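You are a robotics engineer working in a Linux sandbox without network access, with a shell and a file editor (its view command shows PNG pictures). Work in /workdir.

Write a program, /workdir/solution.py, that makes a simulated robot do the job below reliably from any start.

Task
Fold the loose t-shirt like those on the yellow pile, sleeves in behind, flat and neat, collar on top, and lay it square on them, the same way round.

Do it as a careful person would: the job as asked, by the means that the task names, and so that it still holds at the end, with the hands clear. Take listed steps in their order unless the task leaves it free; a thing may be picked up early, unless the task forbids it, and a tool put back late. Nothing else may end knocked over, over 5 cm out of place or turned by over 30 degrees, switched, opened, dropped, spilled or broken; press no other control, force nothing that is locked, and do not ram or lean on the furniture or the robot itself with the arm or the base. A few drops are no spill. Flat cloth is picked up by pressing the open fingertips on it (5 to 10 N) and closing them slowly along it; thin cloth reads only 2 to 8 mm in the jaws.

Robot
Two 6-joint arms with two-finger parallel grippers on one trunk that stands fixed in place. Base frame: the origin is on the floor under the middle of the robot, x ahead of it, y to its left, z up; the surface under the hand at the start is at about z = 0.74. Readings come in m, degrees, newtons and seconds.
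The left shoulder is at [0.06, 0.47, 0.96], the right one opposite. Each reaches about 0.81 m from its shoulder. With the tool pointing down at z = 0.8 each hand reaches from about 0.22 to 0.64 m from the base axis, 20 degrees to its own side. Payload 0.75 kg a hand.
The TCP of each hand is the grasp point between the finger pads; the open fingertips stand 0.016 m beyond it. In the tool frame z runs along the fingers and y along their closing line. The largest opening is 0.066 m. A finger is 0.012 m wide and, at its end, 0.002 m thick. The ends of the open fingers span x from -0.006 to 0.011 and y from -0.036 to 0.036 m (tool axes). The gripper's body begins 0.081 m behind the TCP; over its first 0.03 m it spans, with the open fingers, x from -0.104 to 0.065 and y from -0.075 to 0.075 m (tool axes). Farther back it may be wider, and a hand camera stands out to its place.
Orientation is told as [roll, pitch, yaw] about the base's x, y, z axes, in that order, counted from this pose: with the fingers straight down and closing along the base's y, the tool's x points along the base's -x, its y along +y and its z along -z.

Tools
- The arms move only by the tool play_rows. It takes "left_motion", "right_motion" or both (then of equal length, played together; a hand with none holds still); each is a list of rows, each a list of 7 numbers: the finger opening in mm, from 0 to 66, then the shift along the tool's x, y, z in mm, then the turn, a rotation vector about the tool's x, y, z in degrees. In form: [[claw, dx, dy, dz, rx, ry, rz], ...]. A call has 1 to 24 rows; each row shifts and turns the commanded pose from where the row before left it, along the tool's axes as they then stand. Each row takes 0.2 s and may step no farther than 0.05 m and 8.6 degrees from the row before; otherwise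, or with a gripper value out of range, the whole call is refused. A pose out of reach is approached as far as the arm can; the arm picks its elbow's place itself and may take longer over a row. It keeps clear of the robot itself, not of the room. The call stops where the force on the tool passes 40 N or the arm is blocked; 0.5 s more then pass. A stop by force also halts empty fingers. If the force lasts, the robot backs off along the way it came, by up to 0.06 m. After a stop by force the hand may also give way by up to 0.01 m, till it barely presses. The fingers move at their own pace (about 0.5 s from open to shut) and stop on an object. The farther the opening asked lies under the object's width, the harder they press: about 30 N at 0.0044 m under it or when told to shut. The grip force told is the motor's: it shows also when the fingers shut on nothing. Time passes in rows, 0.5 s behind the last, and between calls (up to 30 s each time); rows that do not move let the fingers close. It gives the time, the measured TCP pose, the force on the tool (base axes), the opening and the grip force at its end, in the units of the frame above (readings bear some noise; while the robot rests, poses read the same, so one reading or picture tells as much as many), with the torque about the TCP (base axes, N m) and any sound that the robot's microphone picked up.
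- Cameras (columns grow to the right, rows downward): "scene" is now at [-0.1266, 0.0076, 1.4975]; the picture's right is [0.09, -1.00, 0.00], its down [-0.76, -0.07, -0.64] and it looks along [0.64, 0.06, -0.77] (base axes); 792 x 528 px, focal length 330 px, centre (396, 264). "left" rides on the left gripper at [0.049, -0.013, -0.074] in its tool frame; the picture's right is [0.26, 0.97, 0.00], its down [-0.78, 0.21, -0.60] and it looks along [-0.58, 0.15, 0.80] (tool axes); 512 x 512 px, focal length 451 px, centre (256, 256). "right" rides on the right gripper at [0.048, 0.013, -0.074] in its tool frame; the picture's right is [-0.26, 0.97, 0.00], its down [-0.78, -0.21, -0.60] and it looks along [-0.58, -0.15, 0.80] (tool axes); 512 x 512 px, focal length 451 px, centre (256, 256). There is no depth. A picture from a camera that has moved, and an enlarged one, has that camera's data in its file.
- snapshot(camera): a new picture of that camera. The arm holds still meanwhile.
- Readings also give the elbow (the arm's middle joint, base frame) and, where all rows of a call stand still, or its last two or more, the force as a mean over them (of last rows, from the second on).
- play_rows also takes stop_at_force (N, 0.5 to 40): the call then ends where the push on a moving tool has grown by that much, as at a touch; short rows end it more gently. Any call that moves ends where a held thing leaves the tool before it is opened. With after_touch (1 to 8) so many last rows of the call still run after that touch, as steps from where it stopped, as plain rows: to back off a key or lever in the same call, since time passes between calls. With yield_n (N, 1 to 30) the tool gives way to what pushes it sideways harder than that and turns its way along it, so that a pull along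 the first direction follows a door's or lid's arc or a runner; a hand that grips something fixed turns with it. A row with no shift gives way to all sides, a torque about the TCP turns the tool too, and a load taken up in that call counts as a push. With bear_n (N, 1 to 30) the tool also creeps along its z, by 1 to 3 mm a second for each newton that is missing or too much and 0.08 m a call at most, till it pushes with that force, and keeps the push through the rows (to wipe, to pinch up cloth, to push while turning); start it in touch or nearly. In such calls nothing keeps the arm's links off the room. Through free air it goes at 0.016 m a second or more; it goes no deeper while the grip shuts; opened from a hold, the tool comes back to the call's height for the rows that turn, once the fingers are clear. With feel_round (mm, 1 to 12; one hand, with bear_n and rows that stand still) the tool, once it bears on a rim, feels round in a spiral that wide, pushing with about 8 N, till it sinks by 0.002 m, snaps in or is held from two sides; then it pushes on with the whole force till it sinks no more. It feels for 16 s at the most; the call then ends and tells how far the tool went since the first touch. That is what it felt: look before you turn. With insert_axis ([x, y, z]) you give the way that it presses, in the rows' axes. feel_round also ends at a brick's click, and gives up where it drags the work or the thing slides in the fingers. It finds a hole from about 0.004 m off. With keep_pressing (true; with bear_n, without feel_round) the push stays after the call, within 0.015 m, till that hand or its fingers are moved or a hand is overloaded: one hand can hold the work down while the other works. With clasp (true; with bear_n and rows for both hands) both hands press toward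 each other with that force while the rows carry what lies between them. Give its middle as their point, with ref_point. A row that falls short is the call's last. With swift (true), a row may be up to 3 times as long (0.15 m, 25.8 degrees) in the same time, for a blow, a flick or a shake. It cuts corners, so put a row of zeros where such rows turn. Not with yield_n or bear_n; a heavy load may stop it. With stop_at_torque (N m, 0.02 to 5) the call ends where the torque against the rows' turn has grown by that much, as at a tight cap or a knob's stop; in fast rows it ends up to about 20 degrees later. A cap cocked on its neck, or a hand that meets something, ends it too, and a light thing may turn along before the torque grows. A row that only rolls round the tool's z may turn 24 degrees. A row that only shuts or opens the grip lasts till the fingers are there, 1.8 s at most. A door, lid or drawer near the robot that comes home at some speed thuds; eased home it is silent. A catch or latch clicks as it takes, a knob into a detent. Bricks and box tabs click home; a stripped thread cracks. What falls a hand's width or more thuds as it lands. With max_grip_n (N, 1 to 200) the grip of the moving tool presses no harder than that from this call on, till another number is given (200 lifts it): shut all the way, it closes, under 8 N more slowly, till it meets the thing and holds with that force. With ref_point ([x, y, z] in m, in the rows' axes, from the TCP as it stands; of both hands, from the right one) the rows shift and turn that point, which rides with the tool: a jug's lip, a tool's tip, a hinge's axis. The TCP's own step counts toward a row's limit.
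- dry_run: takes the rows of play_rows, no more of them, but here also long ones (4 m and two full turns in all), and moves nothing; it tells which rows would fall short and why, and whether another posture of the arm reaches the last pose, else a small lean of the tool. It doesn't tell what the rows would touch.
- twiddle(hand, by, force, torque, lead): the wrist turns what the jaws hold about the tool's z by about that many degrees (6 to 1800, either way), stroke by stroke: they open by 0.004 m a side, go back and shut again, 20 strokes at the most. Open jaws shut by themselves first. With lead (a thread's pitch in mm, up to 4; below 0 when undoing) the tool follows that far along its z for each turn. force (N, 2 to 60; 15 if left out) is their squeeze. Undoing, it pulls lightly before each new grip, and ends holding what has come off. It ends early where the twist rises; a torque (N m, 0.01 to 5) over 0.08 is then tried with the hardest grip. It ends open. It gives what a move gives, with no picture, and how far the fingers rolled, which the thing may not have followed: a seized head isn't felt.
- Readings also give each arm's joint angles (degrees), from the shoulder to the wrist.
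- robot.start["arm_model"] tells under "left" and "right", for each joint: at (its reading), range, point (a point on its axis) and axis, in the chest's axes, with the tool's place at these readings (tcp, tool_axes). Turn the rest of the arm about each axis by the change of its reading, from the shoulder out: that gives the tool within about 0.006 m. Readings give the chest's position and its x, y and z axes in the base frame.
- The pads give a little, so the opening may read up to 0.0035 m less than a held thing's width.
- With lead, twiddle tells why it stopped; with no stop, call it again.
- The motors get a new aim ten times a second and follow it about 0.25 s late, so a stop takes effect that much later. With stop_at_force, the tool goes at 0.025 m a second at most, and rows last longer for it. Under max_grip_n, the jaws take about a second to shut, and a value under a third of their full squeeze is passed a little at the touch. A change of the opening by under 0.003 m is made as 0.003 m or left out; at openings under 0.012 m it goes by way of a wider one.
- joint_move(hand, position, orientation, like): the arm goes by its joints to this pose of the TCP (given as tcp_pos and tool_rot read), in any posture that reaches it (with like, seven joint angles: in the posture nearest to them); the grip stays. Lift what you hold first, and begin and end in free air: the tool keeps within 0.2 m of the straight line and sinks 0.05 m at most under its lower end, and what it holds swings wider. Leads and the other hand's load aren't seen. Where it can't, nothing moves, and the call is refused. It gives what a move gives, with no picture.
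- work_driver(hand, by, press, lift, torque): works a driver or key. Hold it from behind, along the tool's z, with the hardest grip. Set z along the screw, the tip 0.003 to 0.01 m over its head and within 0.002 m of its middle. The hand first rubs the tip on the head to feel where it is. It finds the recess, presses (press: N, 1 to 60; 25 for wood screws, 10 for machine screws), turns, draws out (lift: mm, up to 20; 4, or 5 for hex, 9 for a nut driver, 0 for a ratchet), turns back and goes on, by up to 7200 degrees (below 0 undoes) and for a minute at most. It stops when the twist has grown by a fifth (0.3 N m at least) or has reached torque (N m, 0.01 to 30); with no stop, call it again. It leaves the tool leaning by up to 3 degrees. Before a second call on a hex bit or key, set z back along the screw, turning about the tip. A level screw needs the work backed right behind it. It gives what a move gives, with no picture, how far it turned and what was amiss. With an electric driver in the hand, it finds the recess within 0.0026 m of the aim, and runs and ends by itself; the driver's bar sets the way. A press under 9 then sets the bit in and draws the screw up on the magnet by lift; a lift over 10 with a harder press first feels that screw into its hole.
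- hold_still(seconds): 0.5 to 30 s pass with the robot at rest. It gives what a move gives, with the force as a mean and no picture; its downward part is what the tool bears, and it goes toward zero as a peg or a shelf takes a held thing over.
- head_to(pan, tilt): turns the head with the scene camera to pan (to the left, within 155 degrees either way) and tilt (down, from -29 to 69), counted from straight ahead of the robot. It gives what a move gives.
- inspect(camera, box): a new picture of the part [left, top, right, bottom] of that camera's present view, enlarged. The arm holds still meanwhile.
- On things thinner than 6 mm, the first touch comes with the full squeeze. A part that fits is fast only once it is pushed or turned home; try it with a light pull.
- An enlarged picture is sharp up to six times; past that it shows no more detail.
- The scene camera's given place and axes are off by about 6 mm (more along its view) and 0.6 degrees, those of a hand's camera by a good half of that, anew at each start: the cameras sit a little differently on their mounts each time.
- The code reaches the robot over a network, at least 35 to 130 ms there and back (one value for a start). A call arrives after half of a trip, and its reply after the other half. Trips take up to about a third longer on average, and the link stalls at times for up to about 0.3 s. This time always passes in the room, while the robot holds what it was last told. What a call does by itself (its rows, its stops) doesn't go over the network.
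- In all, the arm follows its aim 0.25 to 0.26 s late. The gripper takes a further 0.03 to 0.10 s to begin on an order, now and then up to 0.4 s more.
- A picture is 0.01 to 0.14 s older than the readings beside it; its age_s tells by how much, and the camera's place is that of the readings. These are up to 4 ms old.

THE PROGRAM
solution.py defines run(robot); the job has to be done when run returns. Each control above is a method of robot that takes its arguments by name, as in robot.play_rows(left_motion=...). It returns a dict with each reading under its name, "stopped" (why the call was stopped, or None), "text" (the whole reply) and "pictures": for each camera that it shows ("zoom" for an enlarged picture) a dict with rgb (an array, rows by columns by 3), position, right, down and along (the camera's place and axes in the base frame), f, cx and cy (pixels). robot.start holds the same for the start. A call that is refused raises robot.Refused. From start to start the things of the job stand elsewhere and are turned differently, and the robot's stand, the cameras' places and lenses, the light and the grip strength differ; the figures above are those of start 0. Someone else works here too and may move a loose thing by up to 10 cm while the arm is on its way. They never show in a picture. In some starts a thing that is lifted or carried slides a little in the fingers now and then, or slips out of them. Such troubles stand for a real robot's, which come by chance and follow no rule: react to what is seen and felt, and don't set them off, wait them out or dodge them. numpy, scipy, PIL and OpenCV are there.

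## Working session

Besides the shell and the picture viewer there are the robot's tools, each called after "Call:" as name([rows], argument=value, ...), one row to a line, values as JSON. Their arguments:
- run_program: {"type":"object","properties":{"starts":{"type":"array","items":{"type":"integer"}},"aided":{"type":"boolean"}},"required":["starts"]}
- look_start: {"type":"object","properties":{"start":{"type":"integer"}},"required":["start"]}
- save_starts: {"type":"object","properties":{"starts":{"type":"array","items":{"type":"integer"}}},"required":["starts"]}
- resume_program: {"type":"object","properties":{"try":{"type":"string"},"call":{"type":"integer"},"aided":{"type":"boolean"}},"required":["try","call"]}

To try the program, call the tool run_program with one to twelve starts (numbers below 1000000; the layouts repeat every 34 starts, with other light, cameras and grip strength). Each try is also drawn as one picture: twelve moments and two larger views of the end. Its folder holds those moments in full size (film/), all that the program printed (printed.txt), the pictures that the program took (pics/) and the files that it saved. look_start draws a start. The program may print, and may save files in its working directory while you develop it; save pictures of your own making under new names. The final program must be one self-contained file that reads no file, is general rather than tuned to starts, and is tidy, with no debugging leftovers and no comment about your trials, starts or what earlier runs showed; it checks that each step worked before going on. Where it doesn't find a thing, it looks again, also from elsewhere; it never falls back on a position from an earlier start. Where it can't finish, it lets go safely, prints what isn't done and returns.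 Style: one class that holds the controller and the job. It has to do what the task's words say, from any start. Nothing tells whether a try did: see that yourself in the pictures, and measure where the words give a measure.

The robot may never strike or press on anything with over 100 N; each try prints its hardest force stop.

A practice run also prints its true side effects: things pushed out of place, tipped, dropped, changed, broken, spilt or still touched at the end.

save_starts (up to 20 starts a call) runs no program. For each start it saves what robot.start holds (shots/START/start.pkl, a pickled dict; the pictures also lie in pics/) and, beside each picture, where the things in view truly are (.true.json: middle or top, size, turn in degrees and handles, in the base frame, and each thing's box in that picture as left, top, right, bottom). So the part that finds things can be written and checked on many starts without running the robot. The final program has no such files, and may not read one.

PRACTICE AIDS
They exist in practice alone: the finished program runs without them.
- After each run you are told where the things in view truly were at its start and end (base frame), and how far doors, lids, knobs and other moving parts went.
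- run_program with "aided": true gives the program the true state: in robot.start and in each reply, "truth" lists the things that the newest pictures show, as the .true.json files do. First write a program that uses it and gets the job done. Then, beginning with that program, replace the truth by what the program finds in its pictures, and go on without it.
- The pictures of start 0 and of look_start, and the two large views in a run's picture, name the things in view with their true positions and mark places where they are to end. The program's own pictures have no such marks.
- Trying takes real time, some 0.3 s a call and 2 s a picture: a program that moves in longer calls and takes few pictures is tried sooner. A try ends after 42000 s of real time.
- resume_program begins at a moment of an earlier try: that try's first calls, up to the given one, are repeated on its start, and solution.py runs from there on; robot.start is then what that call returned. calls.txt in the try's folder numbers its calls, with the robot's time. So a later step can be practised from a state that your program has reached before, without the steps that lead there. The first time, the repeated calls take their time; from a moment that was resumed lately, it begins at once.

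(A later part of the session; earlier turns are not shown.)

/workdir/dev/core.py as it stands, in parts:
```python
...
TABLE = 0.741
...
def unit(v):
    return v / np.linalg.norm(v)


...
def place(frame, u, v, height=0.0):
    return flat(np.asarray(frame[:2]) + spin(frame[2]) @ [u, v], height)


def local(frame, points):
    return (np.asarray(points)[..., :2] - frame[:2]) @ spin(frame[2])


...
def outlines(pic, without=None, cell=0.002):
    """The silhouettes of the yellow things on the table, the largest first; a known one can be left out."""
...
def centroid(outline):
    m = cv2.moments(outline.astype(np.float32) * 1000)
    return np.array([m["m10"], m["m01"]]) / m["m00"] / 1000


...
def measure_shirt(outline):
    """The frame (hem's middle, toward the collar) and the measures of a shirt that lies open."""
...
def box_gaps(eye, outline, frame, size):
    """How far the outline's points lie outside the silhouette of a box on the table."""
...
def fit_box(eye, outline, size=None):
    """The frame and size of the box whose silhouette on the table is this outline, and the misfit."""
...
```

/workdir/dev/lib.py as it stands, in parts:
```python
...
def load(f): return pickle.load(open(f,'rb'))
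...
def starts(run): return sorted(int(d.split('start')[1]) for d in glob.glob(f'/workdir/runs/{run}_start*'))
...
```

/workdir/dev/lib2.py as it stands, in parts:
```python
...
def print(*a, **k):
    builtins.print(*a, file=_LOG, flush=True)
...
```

View /workdir/view/a.png

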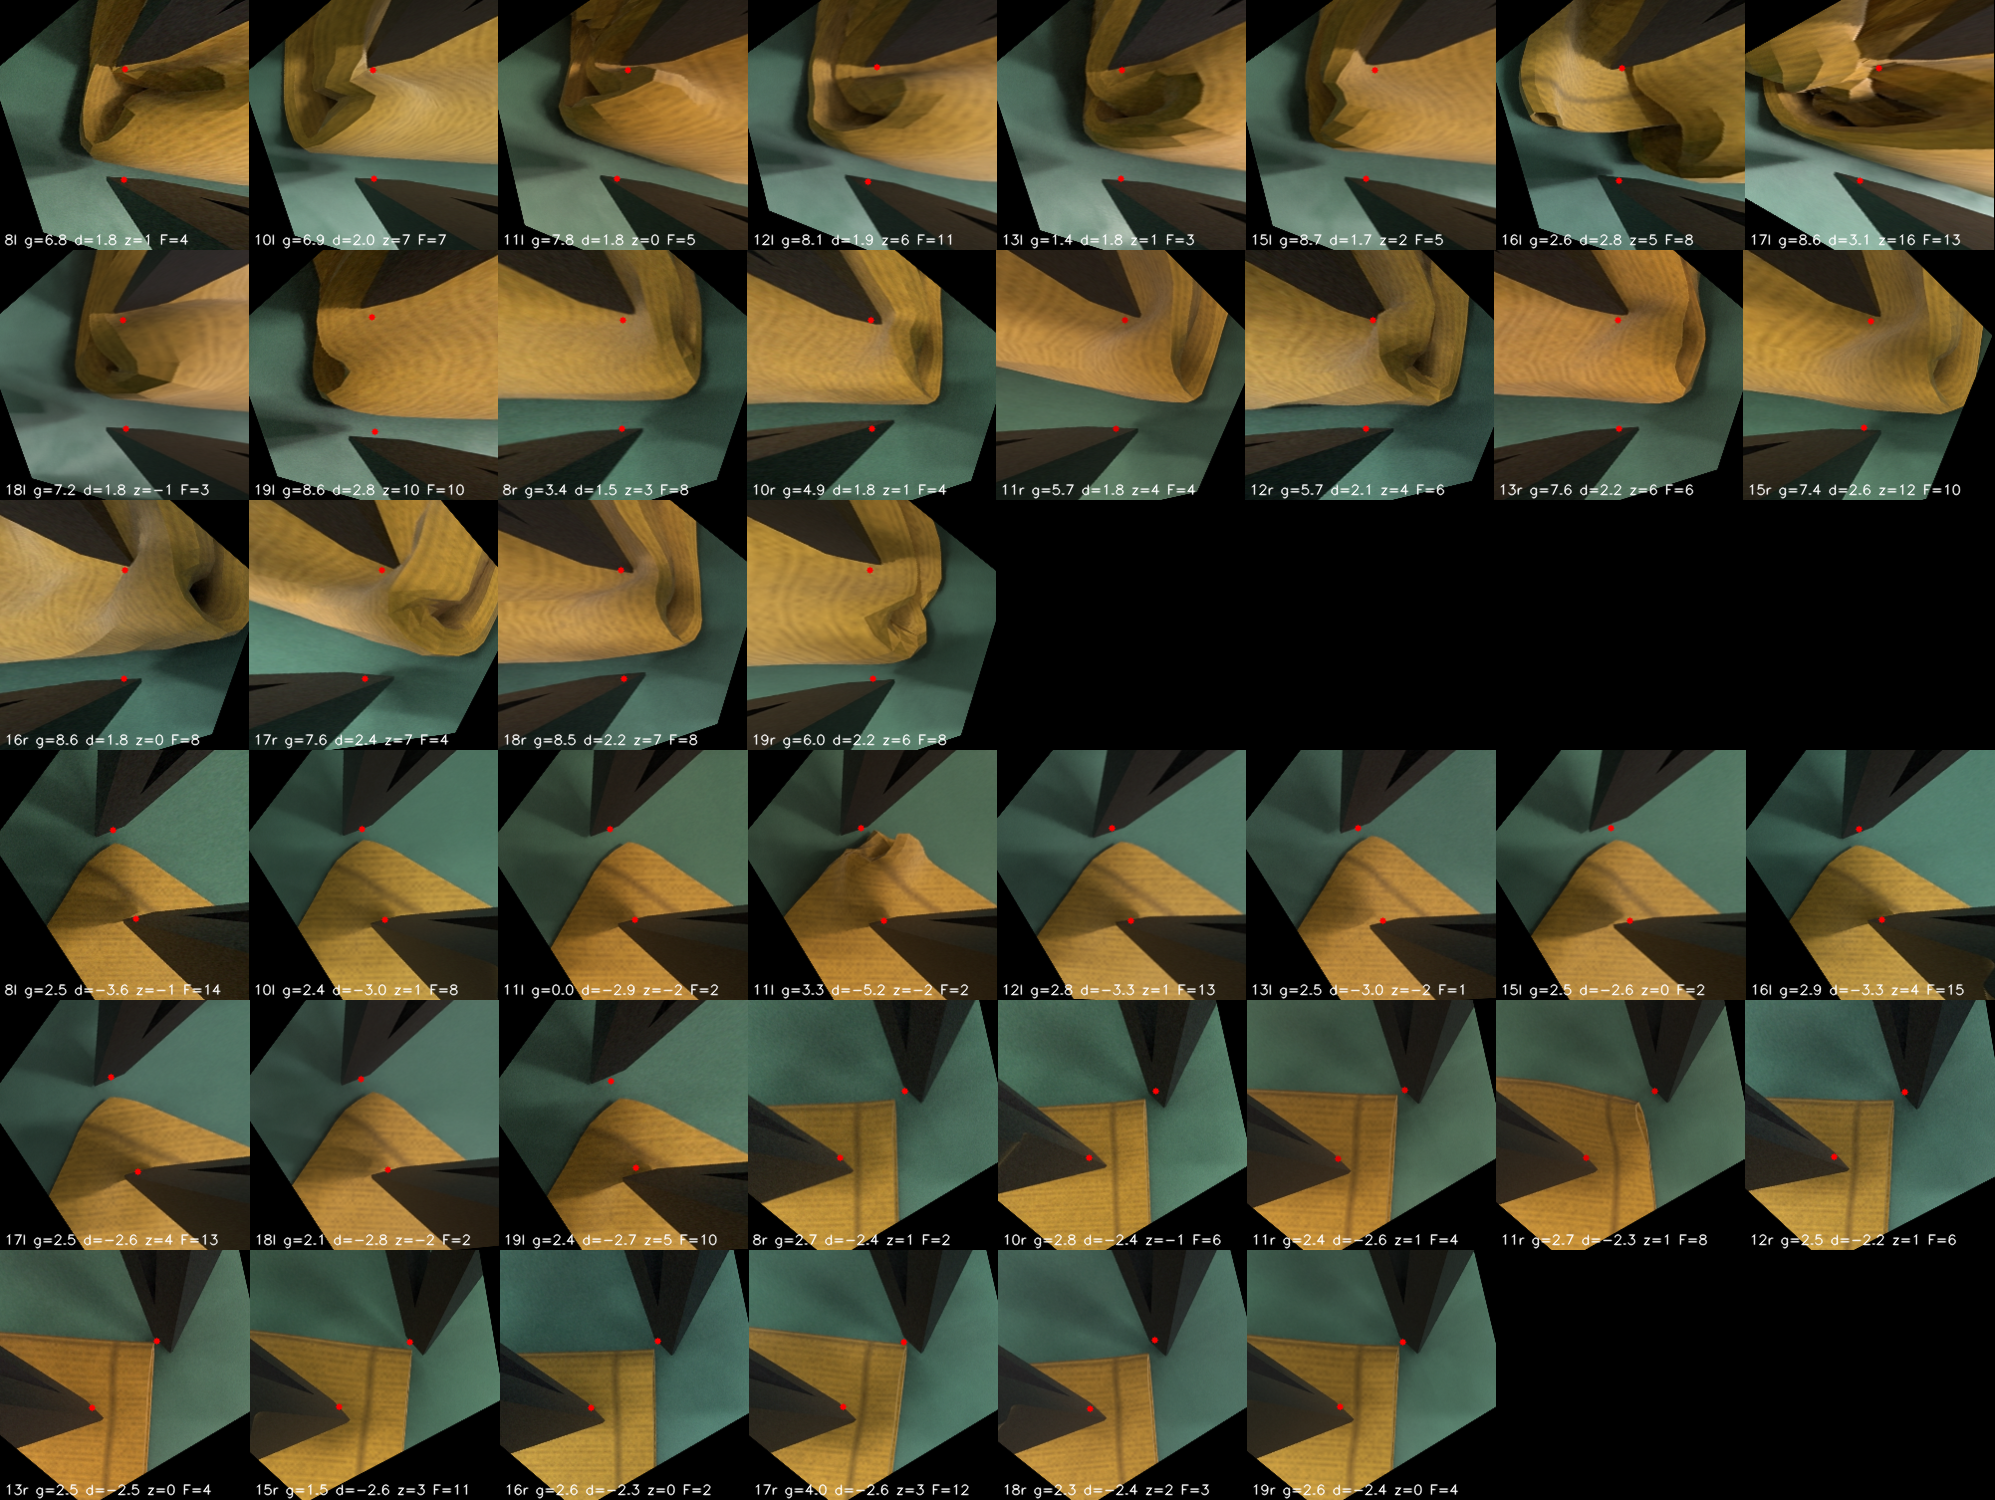

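```bash
cd /workdir/dev; cat > cat.py <<'EOF'
import cv2,numpy as np,sys
I=[cv2.imread(f'/workdir/view/{s}.png') for s in sys.argv[1:]];W=max(i.shape[1] for i in I)
cv2.imwrite('/workdir/view/a.png',np.vstack([np.pad(x,((0,0),(0,W-x.shape[1]),(0,0))) for x in I]))
EOF
python3 cat.py H L && echo ok
```

```text
ok
```

View /workdir/view/a.png

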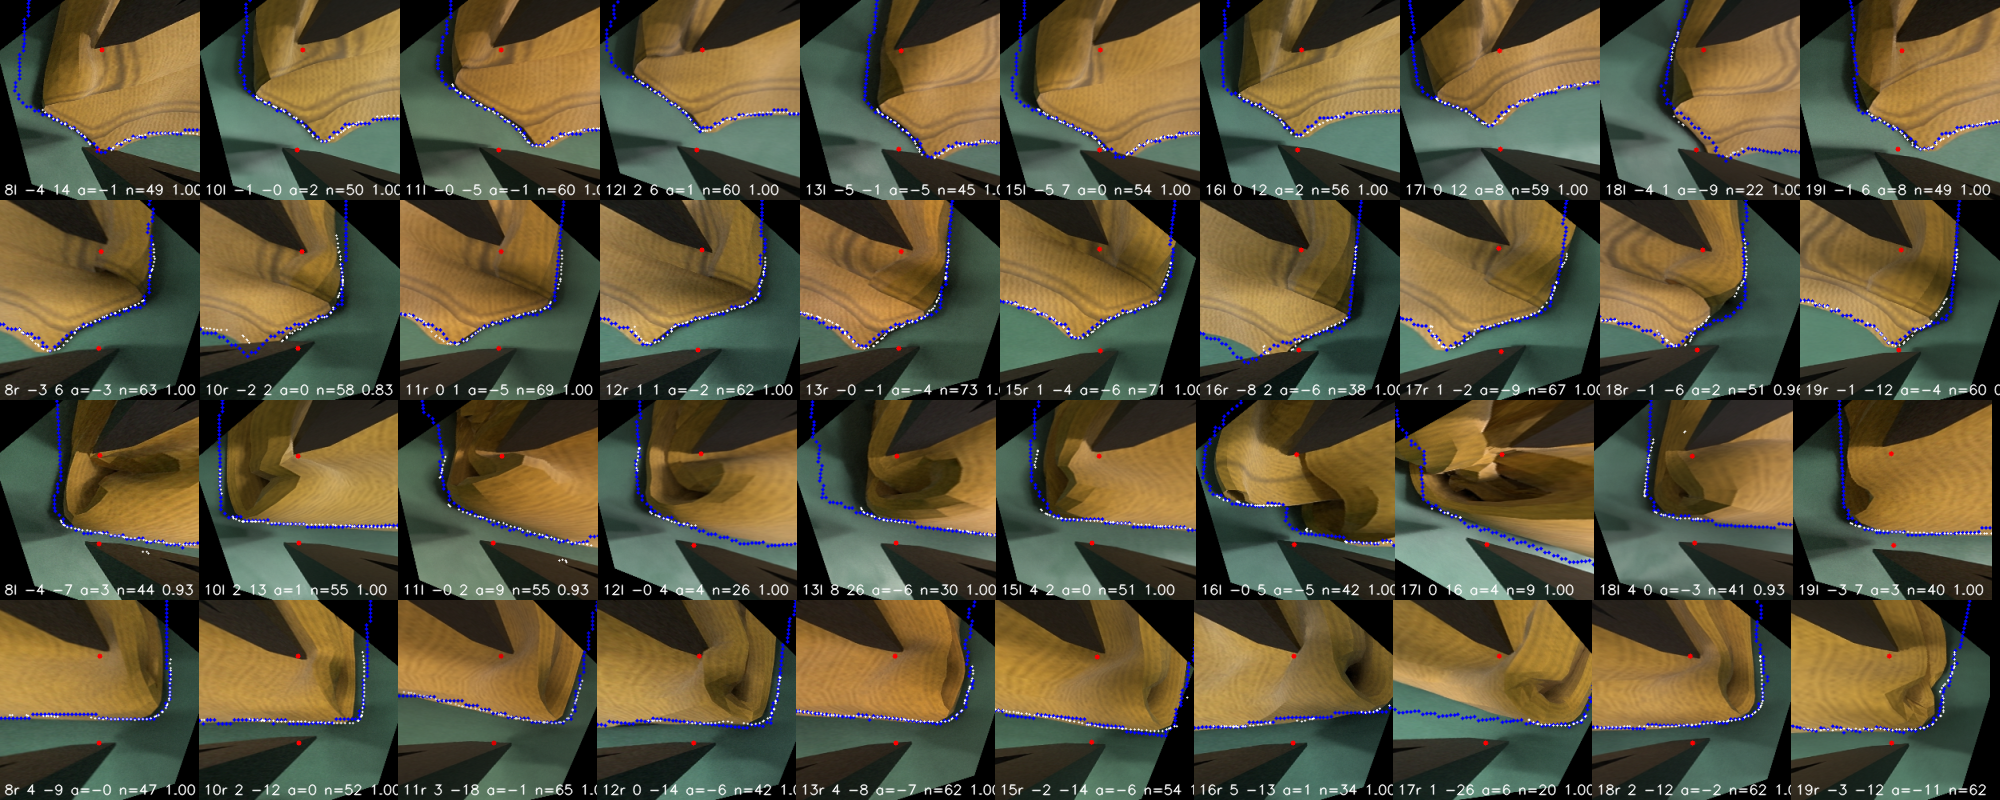

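```bash
cd /workdir/dev; cat > t15.py <<'EOF'
from core import *; from lib import *
np.set_printoptions(precision=0,suppress=True,linewidth=250)
run=sys.argv[1]
for s in starts(run):
    for n,i in (('Llook',0),('Llook',-1),('Plook',0),('Plook',-1)):
        L=get(run,s,n)
        if not L: continue
        T=load(L[i])['truth']; t=[t for t in T if 'loose' in t['name']]
        if not t: continue
        t=t[0]; C=np.array(t['corners']); P=[p for p in T if p['name']=='folded t-shirt']
        if n=='Plook' and P:
            p=max(P,key=lambda p:p['centre'][2]); fr=np.r_[p['centre'][:2],p['yaw']+90]; fr[2]=(fr[2]+90)%180-90
        else:
            (c,(w,h),a)=cv2.minAreaRect((1000*C[:,:2]).astype(np.float32)); fr=np.r_[np.array(c)/1000,(a+45)%90-45]
        uv=1000*local(fr,C)
        print(s,n,i,'top',round(1000*(t['top_z']-.741)),'corners',*uv,'own',*1000*local(fr,np.array(t['own_corners'])),'neck',1000*local(fr,np.array(t['neck'])), len(P))
t=load(get(run,starts(run)[0],'Plook')[0])['truth']; print([x for x in t if 'shirt' in x['name']][:2])
EOF
python3 t15.py 010 | sed 's/\. */ /g; s/\[ */[/g; s/ \]/]/g' | grep -v "Llook -1"
```

```text
8 Llook 0 top 48 corners [-87 92] [-105 -92] [105 -92] [104 79] own [74 17] [94 -37] [-1 -29] [-13 31] neck [85 -9] 3
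8 Plook 0 top 103 corners [-107 93] [-103 -94] [113 -75] [89 98] own [61 21] [101 -21] [-3 -31] [-29 37] neck [78 2] 3
8 Plook -1 top 101 corners [-109 93] [-100 -91] [114 -70] [86 108] own [59 39] [101 -17] [-3 -25] [-26 48] neck [77 26] 3
10 Llook 0 top 35 corners [-97 88] [-106 -88] [104 -85] [106 88] own [75 -2] [63 -37] [27 27] [19 103] neck [108 0] 3
10 Plook 0 top 97 corners [-107 83] [-99 -95] [96 -100] [92 103] own [77 10] [78 -25] [44 20] [8 101] neck [102 7] 3
10 Plook -1 top 100 corners [-112 83] [-95 -95] [94 -89] [81 116] own [77 16] [77 -19] [44 23] [3 101] neck [96 27] 3
11 Llook 0 top 55 corners [-96 88] [-98 -88] [98 -88] [97 75] own [66 13] [81 -18] [38 44] [-74 36] neck [97 16] 3
11 Plook 0 top 111 corners [-100 76] [-93 -105] [106 -95] [100 68] own [86 -4] [94 -32] [39 26] [-71 20] neck [86 14] 3
11 Plook -1 top 108 corners [-105 78] [-94 -103] [105 -93] [96 72] own [82 1] [92 -28] [34 31] [-72 21] neck [77 21] 3
12 Llook 0 top 47 corners [-91 -87] [100 -92] [91 92] [-100 92] own [76 20] [75 -15] [49 31] [-62 40] neck [97 8] 3
12 Plook 0 top 103 corners [-96 -103] [94 -118] [99 66] [-95 75] own [82 -2] [80 -43] [56 8] [-60 16] neck [97 -4] 3
12 Plook -1 top 104 corners [-97 -103] [92 -113] [80 87] [-96 76] own [83 1] [79 -42] [55 9] [-59 17] neck [95 1] 3
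13 Llook 0 top 44 corners [-96 85] [-105 -85] [105 -85] [98 81] own [76 1] [63 -21] [24 35] [-16 72] neck [102 1] 3
13 Plook 0 top 98 corners [-91 -97] [102 -113] [101 90] [-90 84] own [92 3] [84 -35] [55 26] [-6 70] neck [111 -16] 3
13 Plook -1 top 98 corners [-91 -95] [105 -101] [88 104] [-97 86] own [92 8] [84 -27] [55 33] [-12 77] neck [107 2] 3
15 Llook 0 top 36 corners [-100 85] [-100 -92] [100 -98] [100 98] own [69 21] [87 -26] [-12 -15] [62 44] neck [109 -7] 3
15 Plook 0 top 94 corners [-104 -93] [78 -121] [82 100] [-101 89] own [77 9] [91 -35] [-14 -21] [56 39] neck [98 -16] 2
15 Plook -1 top 99 corners [-114 96] [-102 -84] [94 -84] [66 125] own [73 28] [90 -29] [-14 -14] [47 68] neck [86 30] 3
16 Llook 0 top 41 corners [-103 108] [-103 -108] [103 -68] [72 95] own [61 16] [53 -34] [51 -3] [-92 110] neck [91 22] 3
16 Plook 0 top 95 corners [-85 102] [-79 -105] [122 -108] [90 89] own [116 -19] [93 -72] [88 -37] [-76 104] neck [121 3] 3
16 Plook -1 top 95 corners [-85 103] [-72 -100] [107 -112] [99 95] own [118 -8] [93 -54] [87 -22] [-76 100] neck [122 20] 3
17 Llook 0 top 55 corners [-99 89] [-97 -89] [96 -87] [99 89] own [89 33] [83 -30] [24 44] [-72 54] neck [90 30] 3
17 Plook 0 top 107 corners [-116 -93] [83 -107] [96 70] [-103 78] own [85 7] [79 -51] [20 23] [-77 44] neck [77 9] 2
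17 Plook -1 top 110 corners [-113 -95] [81 -102] [92 74] [-112 77] own [83 13] [77 -45] [13 29] [-80 44] neck [72 21] 3
18 Llook 0 top 40 corners [-107 87] [-107 -87] [98 -76] [107 80] own [59 17] [48 -39] [31 54] [59 -24] neck [98 6] 3
18 Plook 0 top 92 corners [-116 86] [-115 -90] [94 -104] [91 98] own [52 22] [58 -46] [45 29] [53 -18] neck [103 -5] 3
18 Plook -1 top 93 corners [-116 -90] [94 -98] [91 100] [-115 86] own [53 22] [58 -48] [44 29] [53 -18] neck [101 -4] 3
19 Llook 0 top 40 corners [-109 -78] [109 -78] [90 76] [-98 78] own [79 -6] [61 -23] [44 58] [15 44] neck [99 -10] 3
19 Plook 0 top 101 corners [-84 78] [-88 -80] [117 -83] [103 82] own [102 -1] [93 -25] [59 65] [33 50] neck [114 -6] 3
19 Plook -1 top 97 corners [-85 83] [-86 -76] [101 -87] [101 101] own [100 7] [88 -18] [59 80] [29 66] neck [114 12] 3
[{'name': 'loose t-shirt', 'centre': [0 323, 0 026, 0 815], 'corners': [[0 232, 0 118, 0 814], [0 236, -0 069, 0 813], [0 452, -0 05, 0 813], [0 428, 0 123, 0 808]], 'top_z': 0 844, 'own_corners': [[0 4, 0 046, 0 819], [0 44, 0 004, 0 815], [0 336, -0 006, 0 822], [0 31, 0 062, 0 812]], 'lies_open': 0 3, 'neck': [0 417, 0 027, 0 815]}, {'name': 'folded t-shirt', 'centre': [0 339, 0 025, 0 792], 'size': [0 189, 0 229, 0 021], 'yaw': -90 0, 'tilt': 0, 'foot_top_z': [0 782, 0 802]}]
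```

```bash
cd /workdir; python3 -c "
import cv2
im=cv2.imread('runs/010_start18/film.png'); print(im.shape); h=im.shape[0]; cv2.imwrite('view/a.png',im[int(h*0.55):])"; cat runs/010_start18/printed.txt | head -20
```

```text
(1000, 1280, 3)
```

View /workdir/view/a.png

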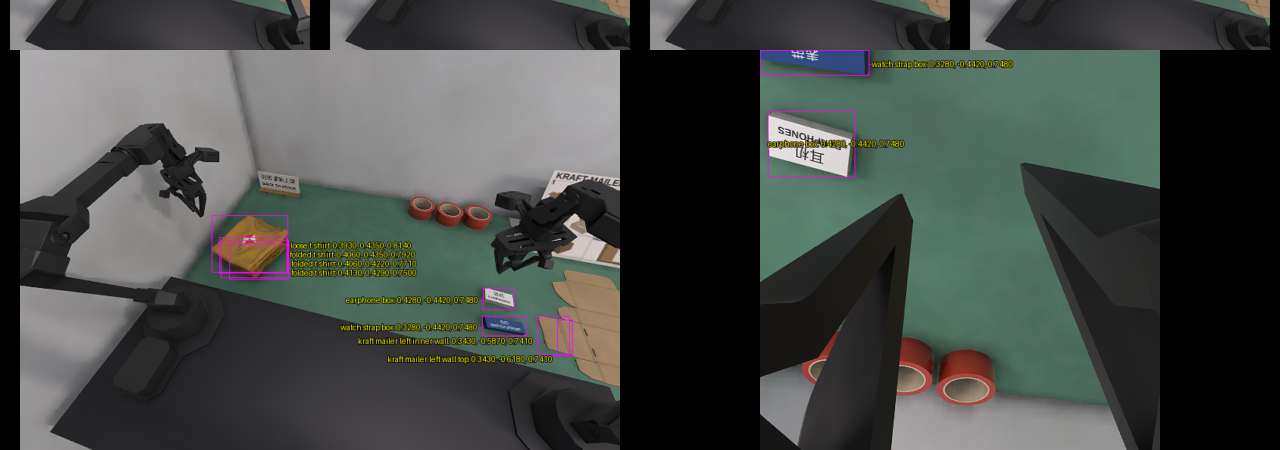

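```bash
cd /workdir/dev; cat > t16.py <<'EOF'
from core import *; from lib import *
np.set_printoptions(precision=0,suppress=True,linewidth=250)
def fit2(eye, outline, size, w):
    middle=centroid(outline); guess=np.array(size); o=outline[::2]
    t=np.roll(outline,-5,0)[::2]-np.roll(outline,5,0)[::2]; n=t[:,::-1]*[1,-1]; n/=np.linalg.norm(n,axis=1)[:,None]+1e-9; n*=np.sign(((o-middle)*n).sum(1))[:,None]
    foot=n@unit(eye[:2]-middle)>0.2; W=np.where(foot,1,w)
    def misfit(x): return np.r_[W*box_gaps(eye,o,x[:3]*[1,1,300],x[3:]),(x[3:]-guess)*30]
    b=min([least_squares(misfit,np.r_[middle,yaw/300,guess],loss="soft_l1",f_scale=0.003) for yaw in(-20,20)],key=lambda f:f.cost)
    return b.x[:3]*[1,1,300]
R={}
for run,names in (('010',(('Alook',0),('Llook',-1),('Plook',0),('Plook',-1))),('009',(('start',0),('fetched',-1),('stack',0),('pushed',0),('pushed',1)))):
  for s in starts(run):
    d=load(get(run,s,names[0][0])[0]); eye=d['pic']['position']; O=outlines(d['pic'])[:2]
    o=min(O,key=lambda o:centroid(o)[1]); f0,sh=measure_shirt(eye[:2]+(o-eye[:2])*(1-0.003/(eye[2]-TABLE)))
    t=[t for t in d['truth'] if 'loose' in t['name']][0]; oc=np.array(t['own_corners'])[:,:2]
    seen=np.array([place(f0,0,sh['half'])[:2],place(f0,0,-sh['half'])[:2],place(f0,*sh['cuff'])[:2],place(f0,*(sh['cuff']*[1,-1]))[:2]])
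    off=seen.mean(0)-oc.mean(0); size=None; base={}
    for k,(n,i) in enumerate(names):
        L=get(run,s,n)
        if len(L)<=max(i,0): continue
        d=load(L[i]); P=sorted([p for p in d['truth'] if p['name']=='folded t-shirt'],key=lambda p:p['centre'][2])
        if len(P)<3: continue
        eye=d['pic']['position']; O=outlines(d['pic'])[:2]; o=min(O,key=lambda o:np.linalg.norm(centroid(o)-P[0]['centre'][:2]-[0.03,0.02]))
        if size is None: size=fit_box(eye,o)[1]
        sz=size+([0.01,0.01,0.022] if k>=2 else 0)
        for w,f in (('old',fit_box(eye,o,sz)[0]),(0.3,fit2(eye,o,size+[0,0,0.025*(k>=2)],0.3)),(0.1,fit2(eye,o,size+[0,0,0.025*(k>=2)],0.1))):
            e=np.r_[1000*(f[:2]-off-P[0]['centre'][:2]),(f[2]-P[0]['yaw']+45)%90-45]
            if k==0: base[w]=e; R.setdefault((run,n,i,w),[]).append(e)
            elif w in base: R.setdefault((run,n,i,w),[]).append(e-base[w])
            if k==1 and w=='old': R.setdefault((run,'vs top',0,w),[]).append(np.r_[1000*(f[:2]-off-P[2]['centre'][:2]),(f[2]-P[2]['yaw']+45)%90-45])
for k,v in R.items(): print(k,len(v),'median',np.median(v,0),'std',np.std(v,0))
EOF
python3 t16.py
```

```text
('010', 'Alook', 0, 'old') 12 median [-11.  -3.   0.] std [4. 6. 1.]
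('010', 'Alook', 0, 0.3) 12 median [-11.  -2.  -2.] std [4. 6. 1.]
('010', 'Alook', 0, 0.1) 12 median [-11.  -2.  -2.] std [4. 6. 1.]
('010', 'Llook', -1, 'old') 8 median [-0.  2.  2.] std [5. 6. 1.]
('010', 'vs top', 0, 'old') 8 median [-1. -2.  1.] std [1. 1. 0.]
('010', 'Llook', -1, 0.3) 8 median [-1.  1.  2.] std [5. 6. 1.]
('010', 'Llook', -1, 0.1) 8 median [-2. -2.  1.] std [5. 6. 1.]
('010', 'Plook', 0, 'old') 8 median [-2. -1.  1.] std [6. 7. 3.]
('010', 'Plook', 0, 0.3) 8 median [-4. -2.  2.] std [5. 7. 2.]
('010', 'Plook', 0, 0.1) 8 median [-4. -2.  2.] std [4. 7. 3.]
('010', 'Plook', -1, 'old') 10 median [ 1.  6. -0.] std [3. 3. 3.]
('010', 'Plook', -1, 0.3) 10 median [-2.  1.  0.] std [1. 3. 1.]
('010', 'Plook', -1, 0.1) 10 median [-2.  0.  0.] std [1. 3. 1.]
('009', 'start', 0, 'old') 12 median [-10.   1.  -0.] std [2. 8. 1.]
('009', 'start', 0, 0.3) 12 median [-10.   2.  -2.] std [2. 8. 1.]
('009', 'start', 0, 0.1) 12 median [-10.   2.  -2.] std [2. 8. 1.]
('009', 'fetched', -1, 'old') 8 median [-2. -4.  3.] std [13. 22. 11.]
('009', 'vs top', 0, 'old') 8 median [-0. -1.  0.] std [6. 7. 1.]
('009', 'fetched', -1, 0.3) 8 median [-4. -5.  3.] std [13. 23. 12.]
('009', 'fetched', -1, 0.1) 8 median [-4. -5.  3.] std [13. 27. 13.]
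('009', 'stack', 0, 'old') 7 median [-6.  0.  3.] std [8. 9. 1.]
('009', 'stack', 0, 0.3) 7 median [-9. -2.  6.] std [ 8. 10.  3.]
('009', 'stack', 0, 0.1) 7 median [-10.  -1.   8.] std [ 8. 10.  4.]
('009', 'pushed', 0, 'old') 8 median [-4. 14.  2.] std [ 4. 11.  2.]
('009', 'pushed', 0, 0.3) 8 median [-9.  9.  1.] std [ 4. 12.  2.]
('009', 'pushed', 0, 0.1) 8 median [-10.   9.   0.] std [ 5. 12.  2.]
('009', 'pushed', 1, 'old') 8 median [-3.  4.  1.] std [9. 8. 2.]
('009', 'pushed', 1, 0.3) 8 median [-7. -0.  1.] std [8. 7. 1.]
('009', 'pushed', 1, 0.1) 8 median [-8. -1.  0.] std [8. 6. 1.]
```

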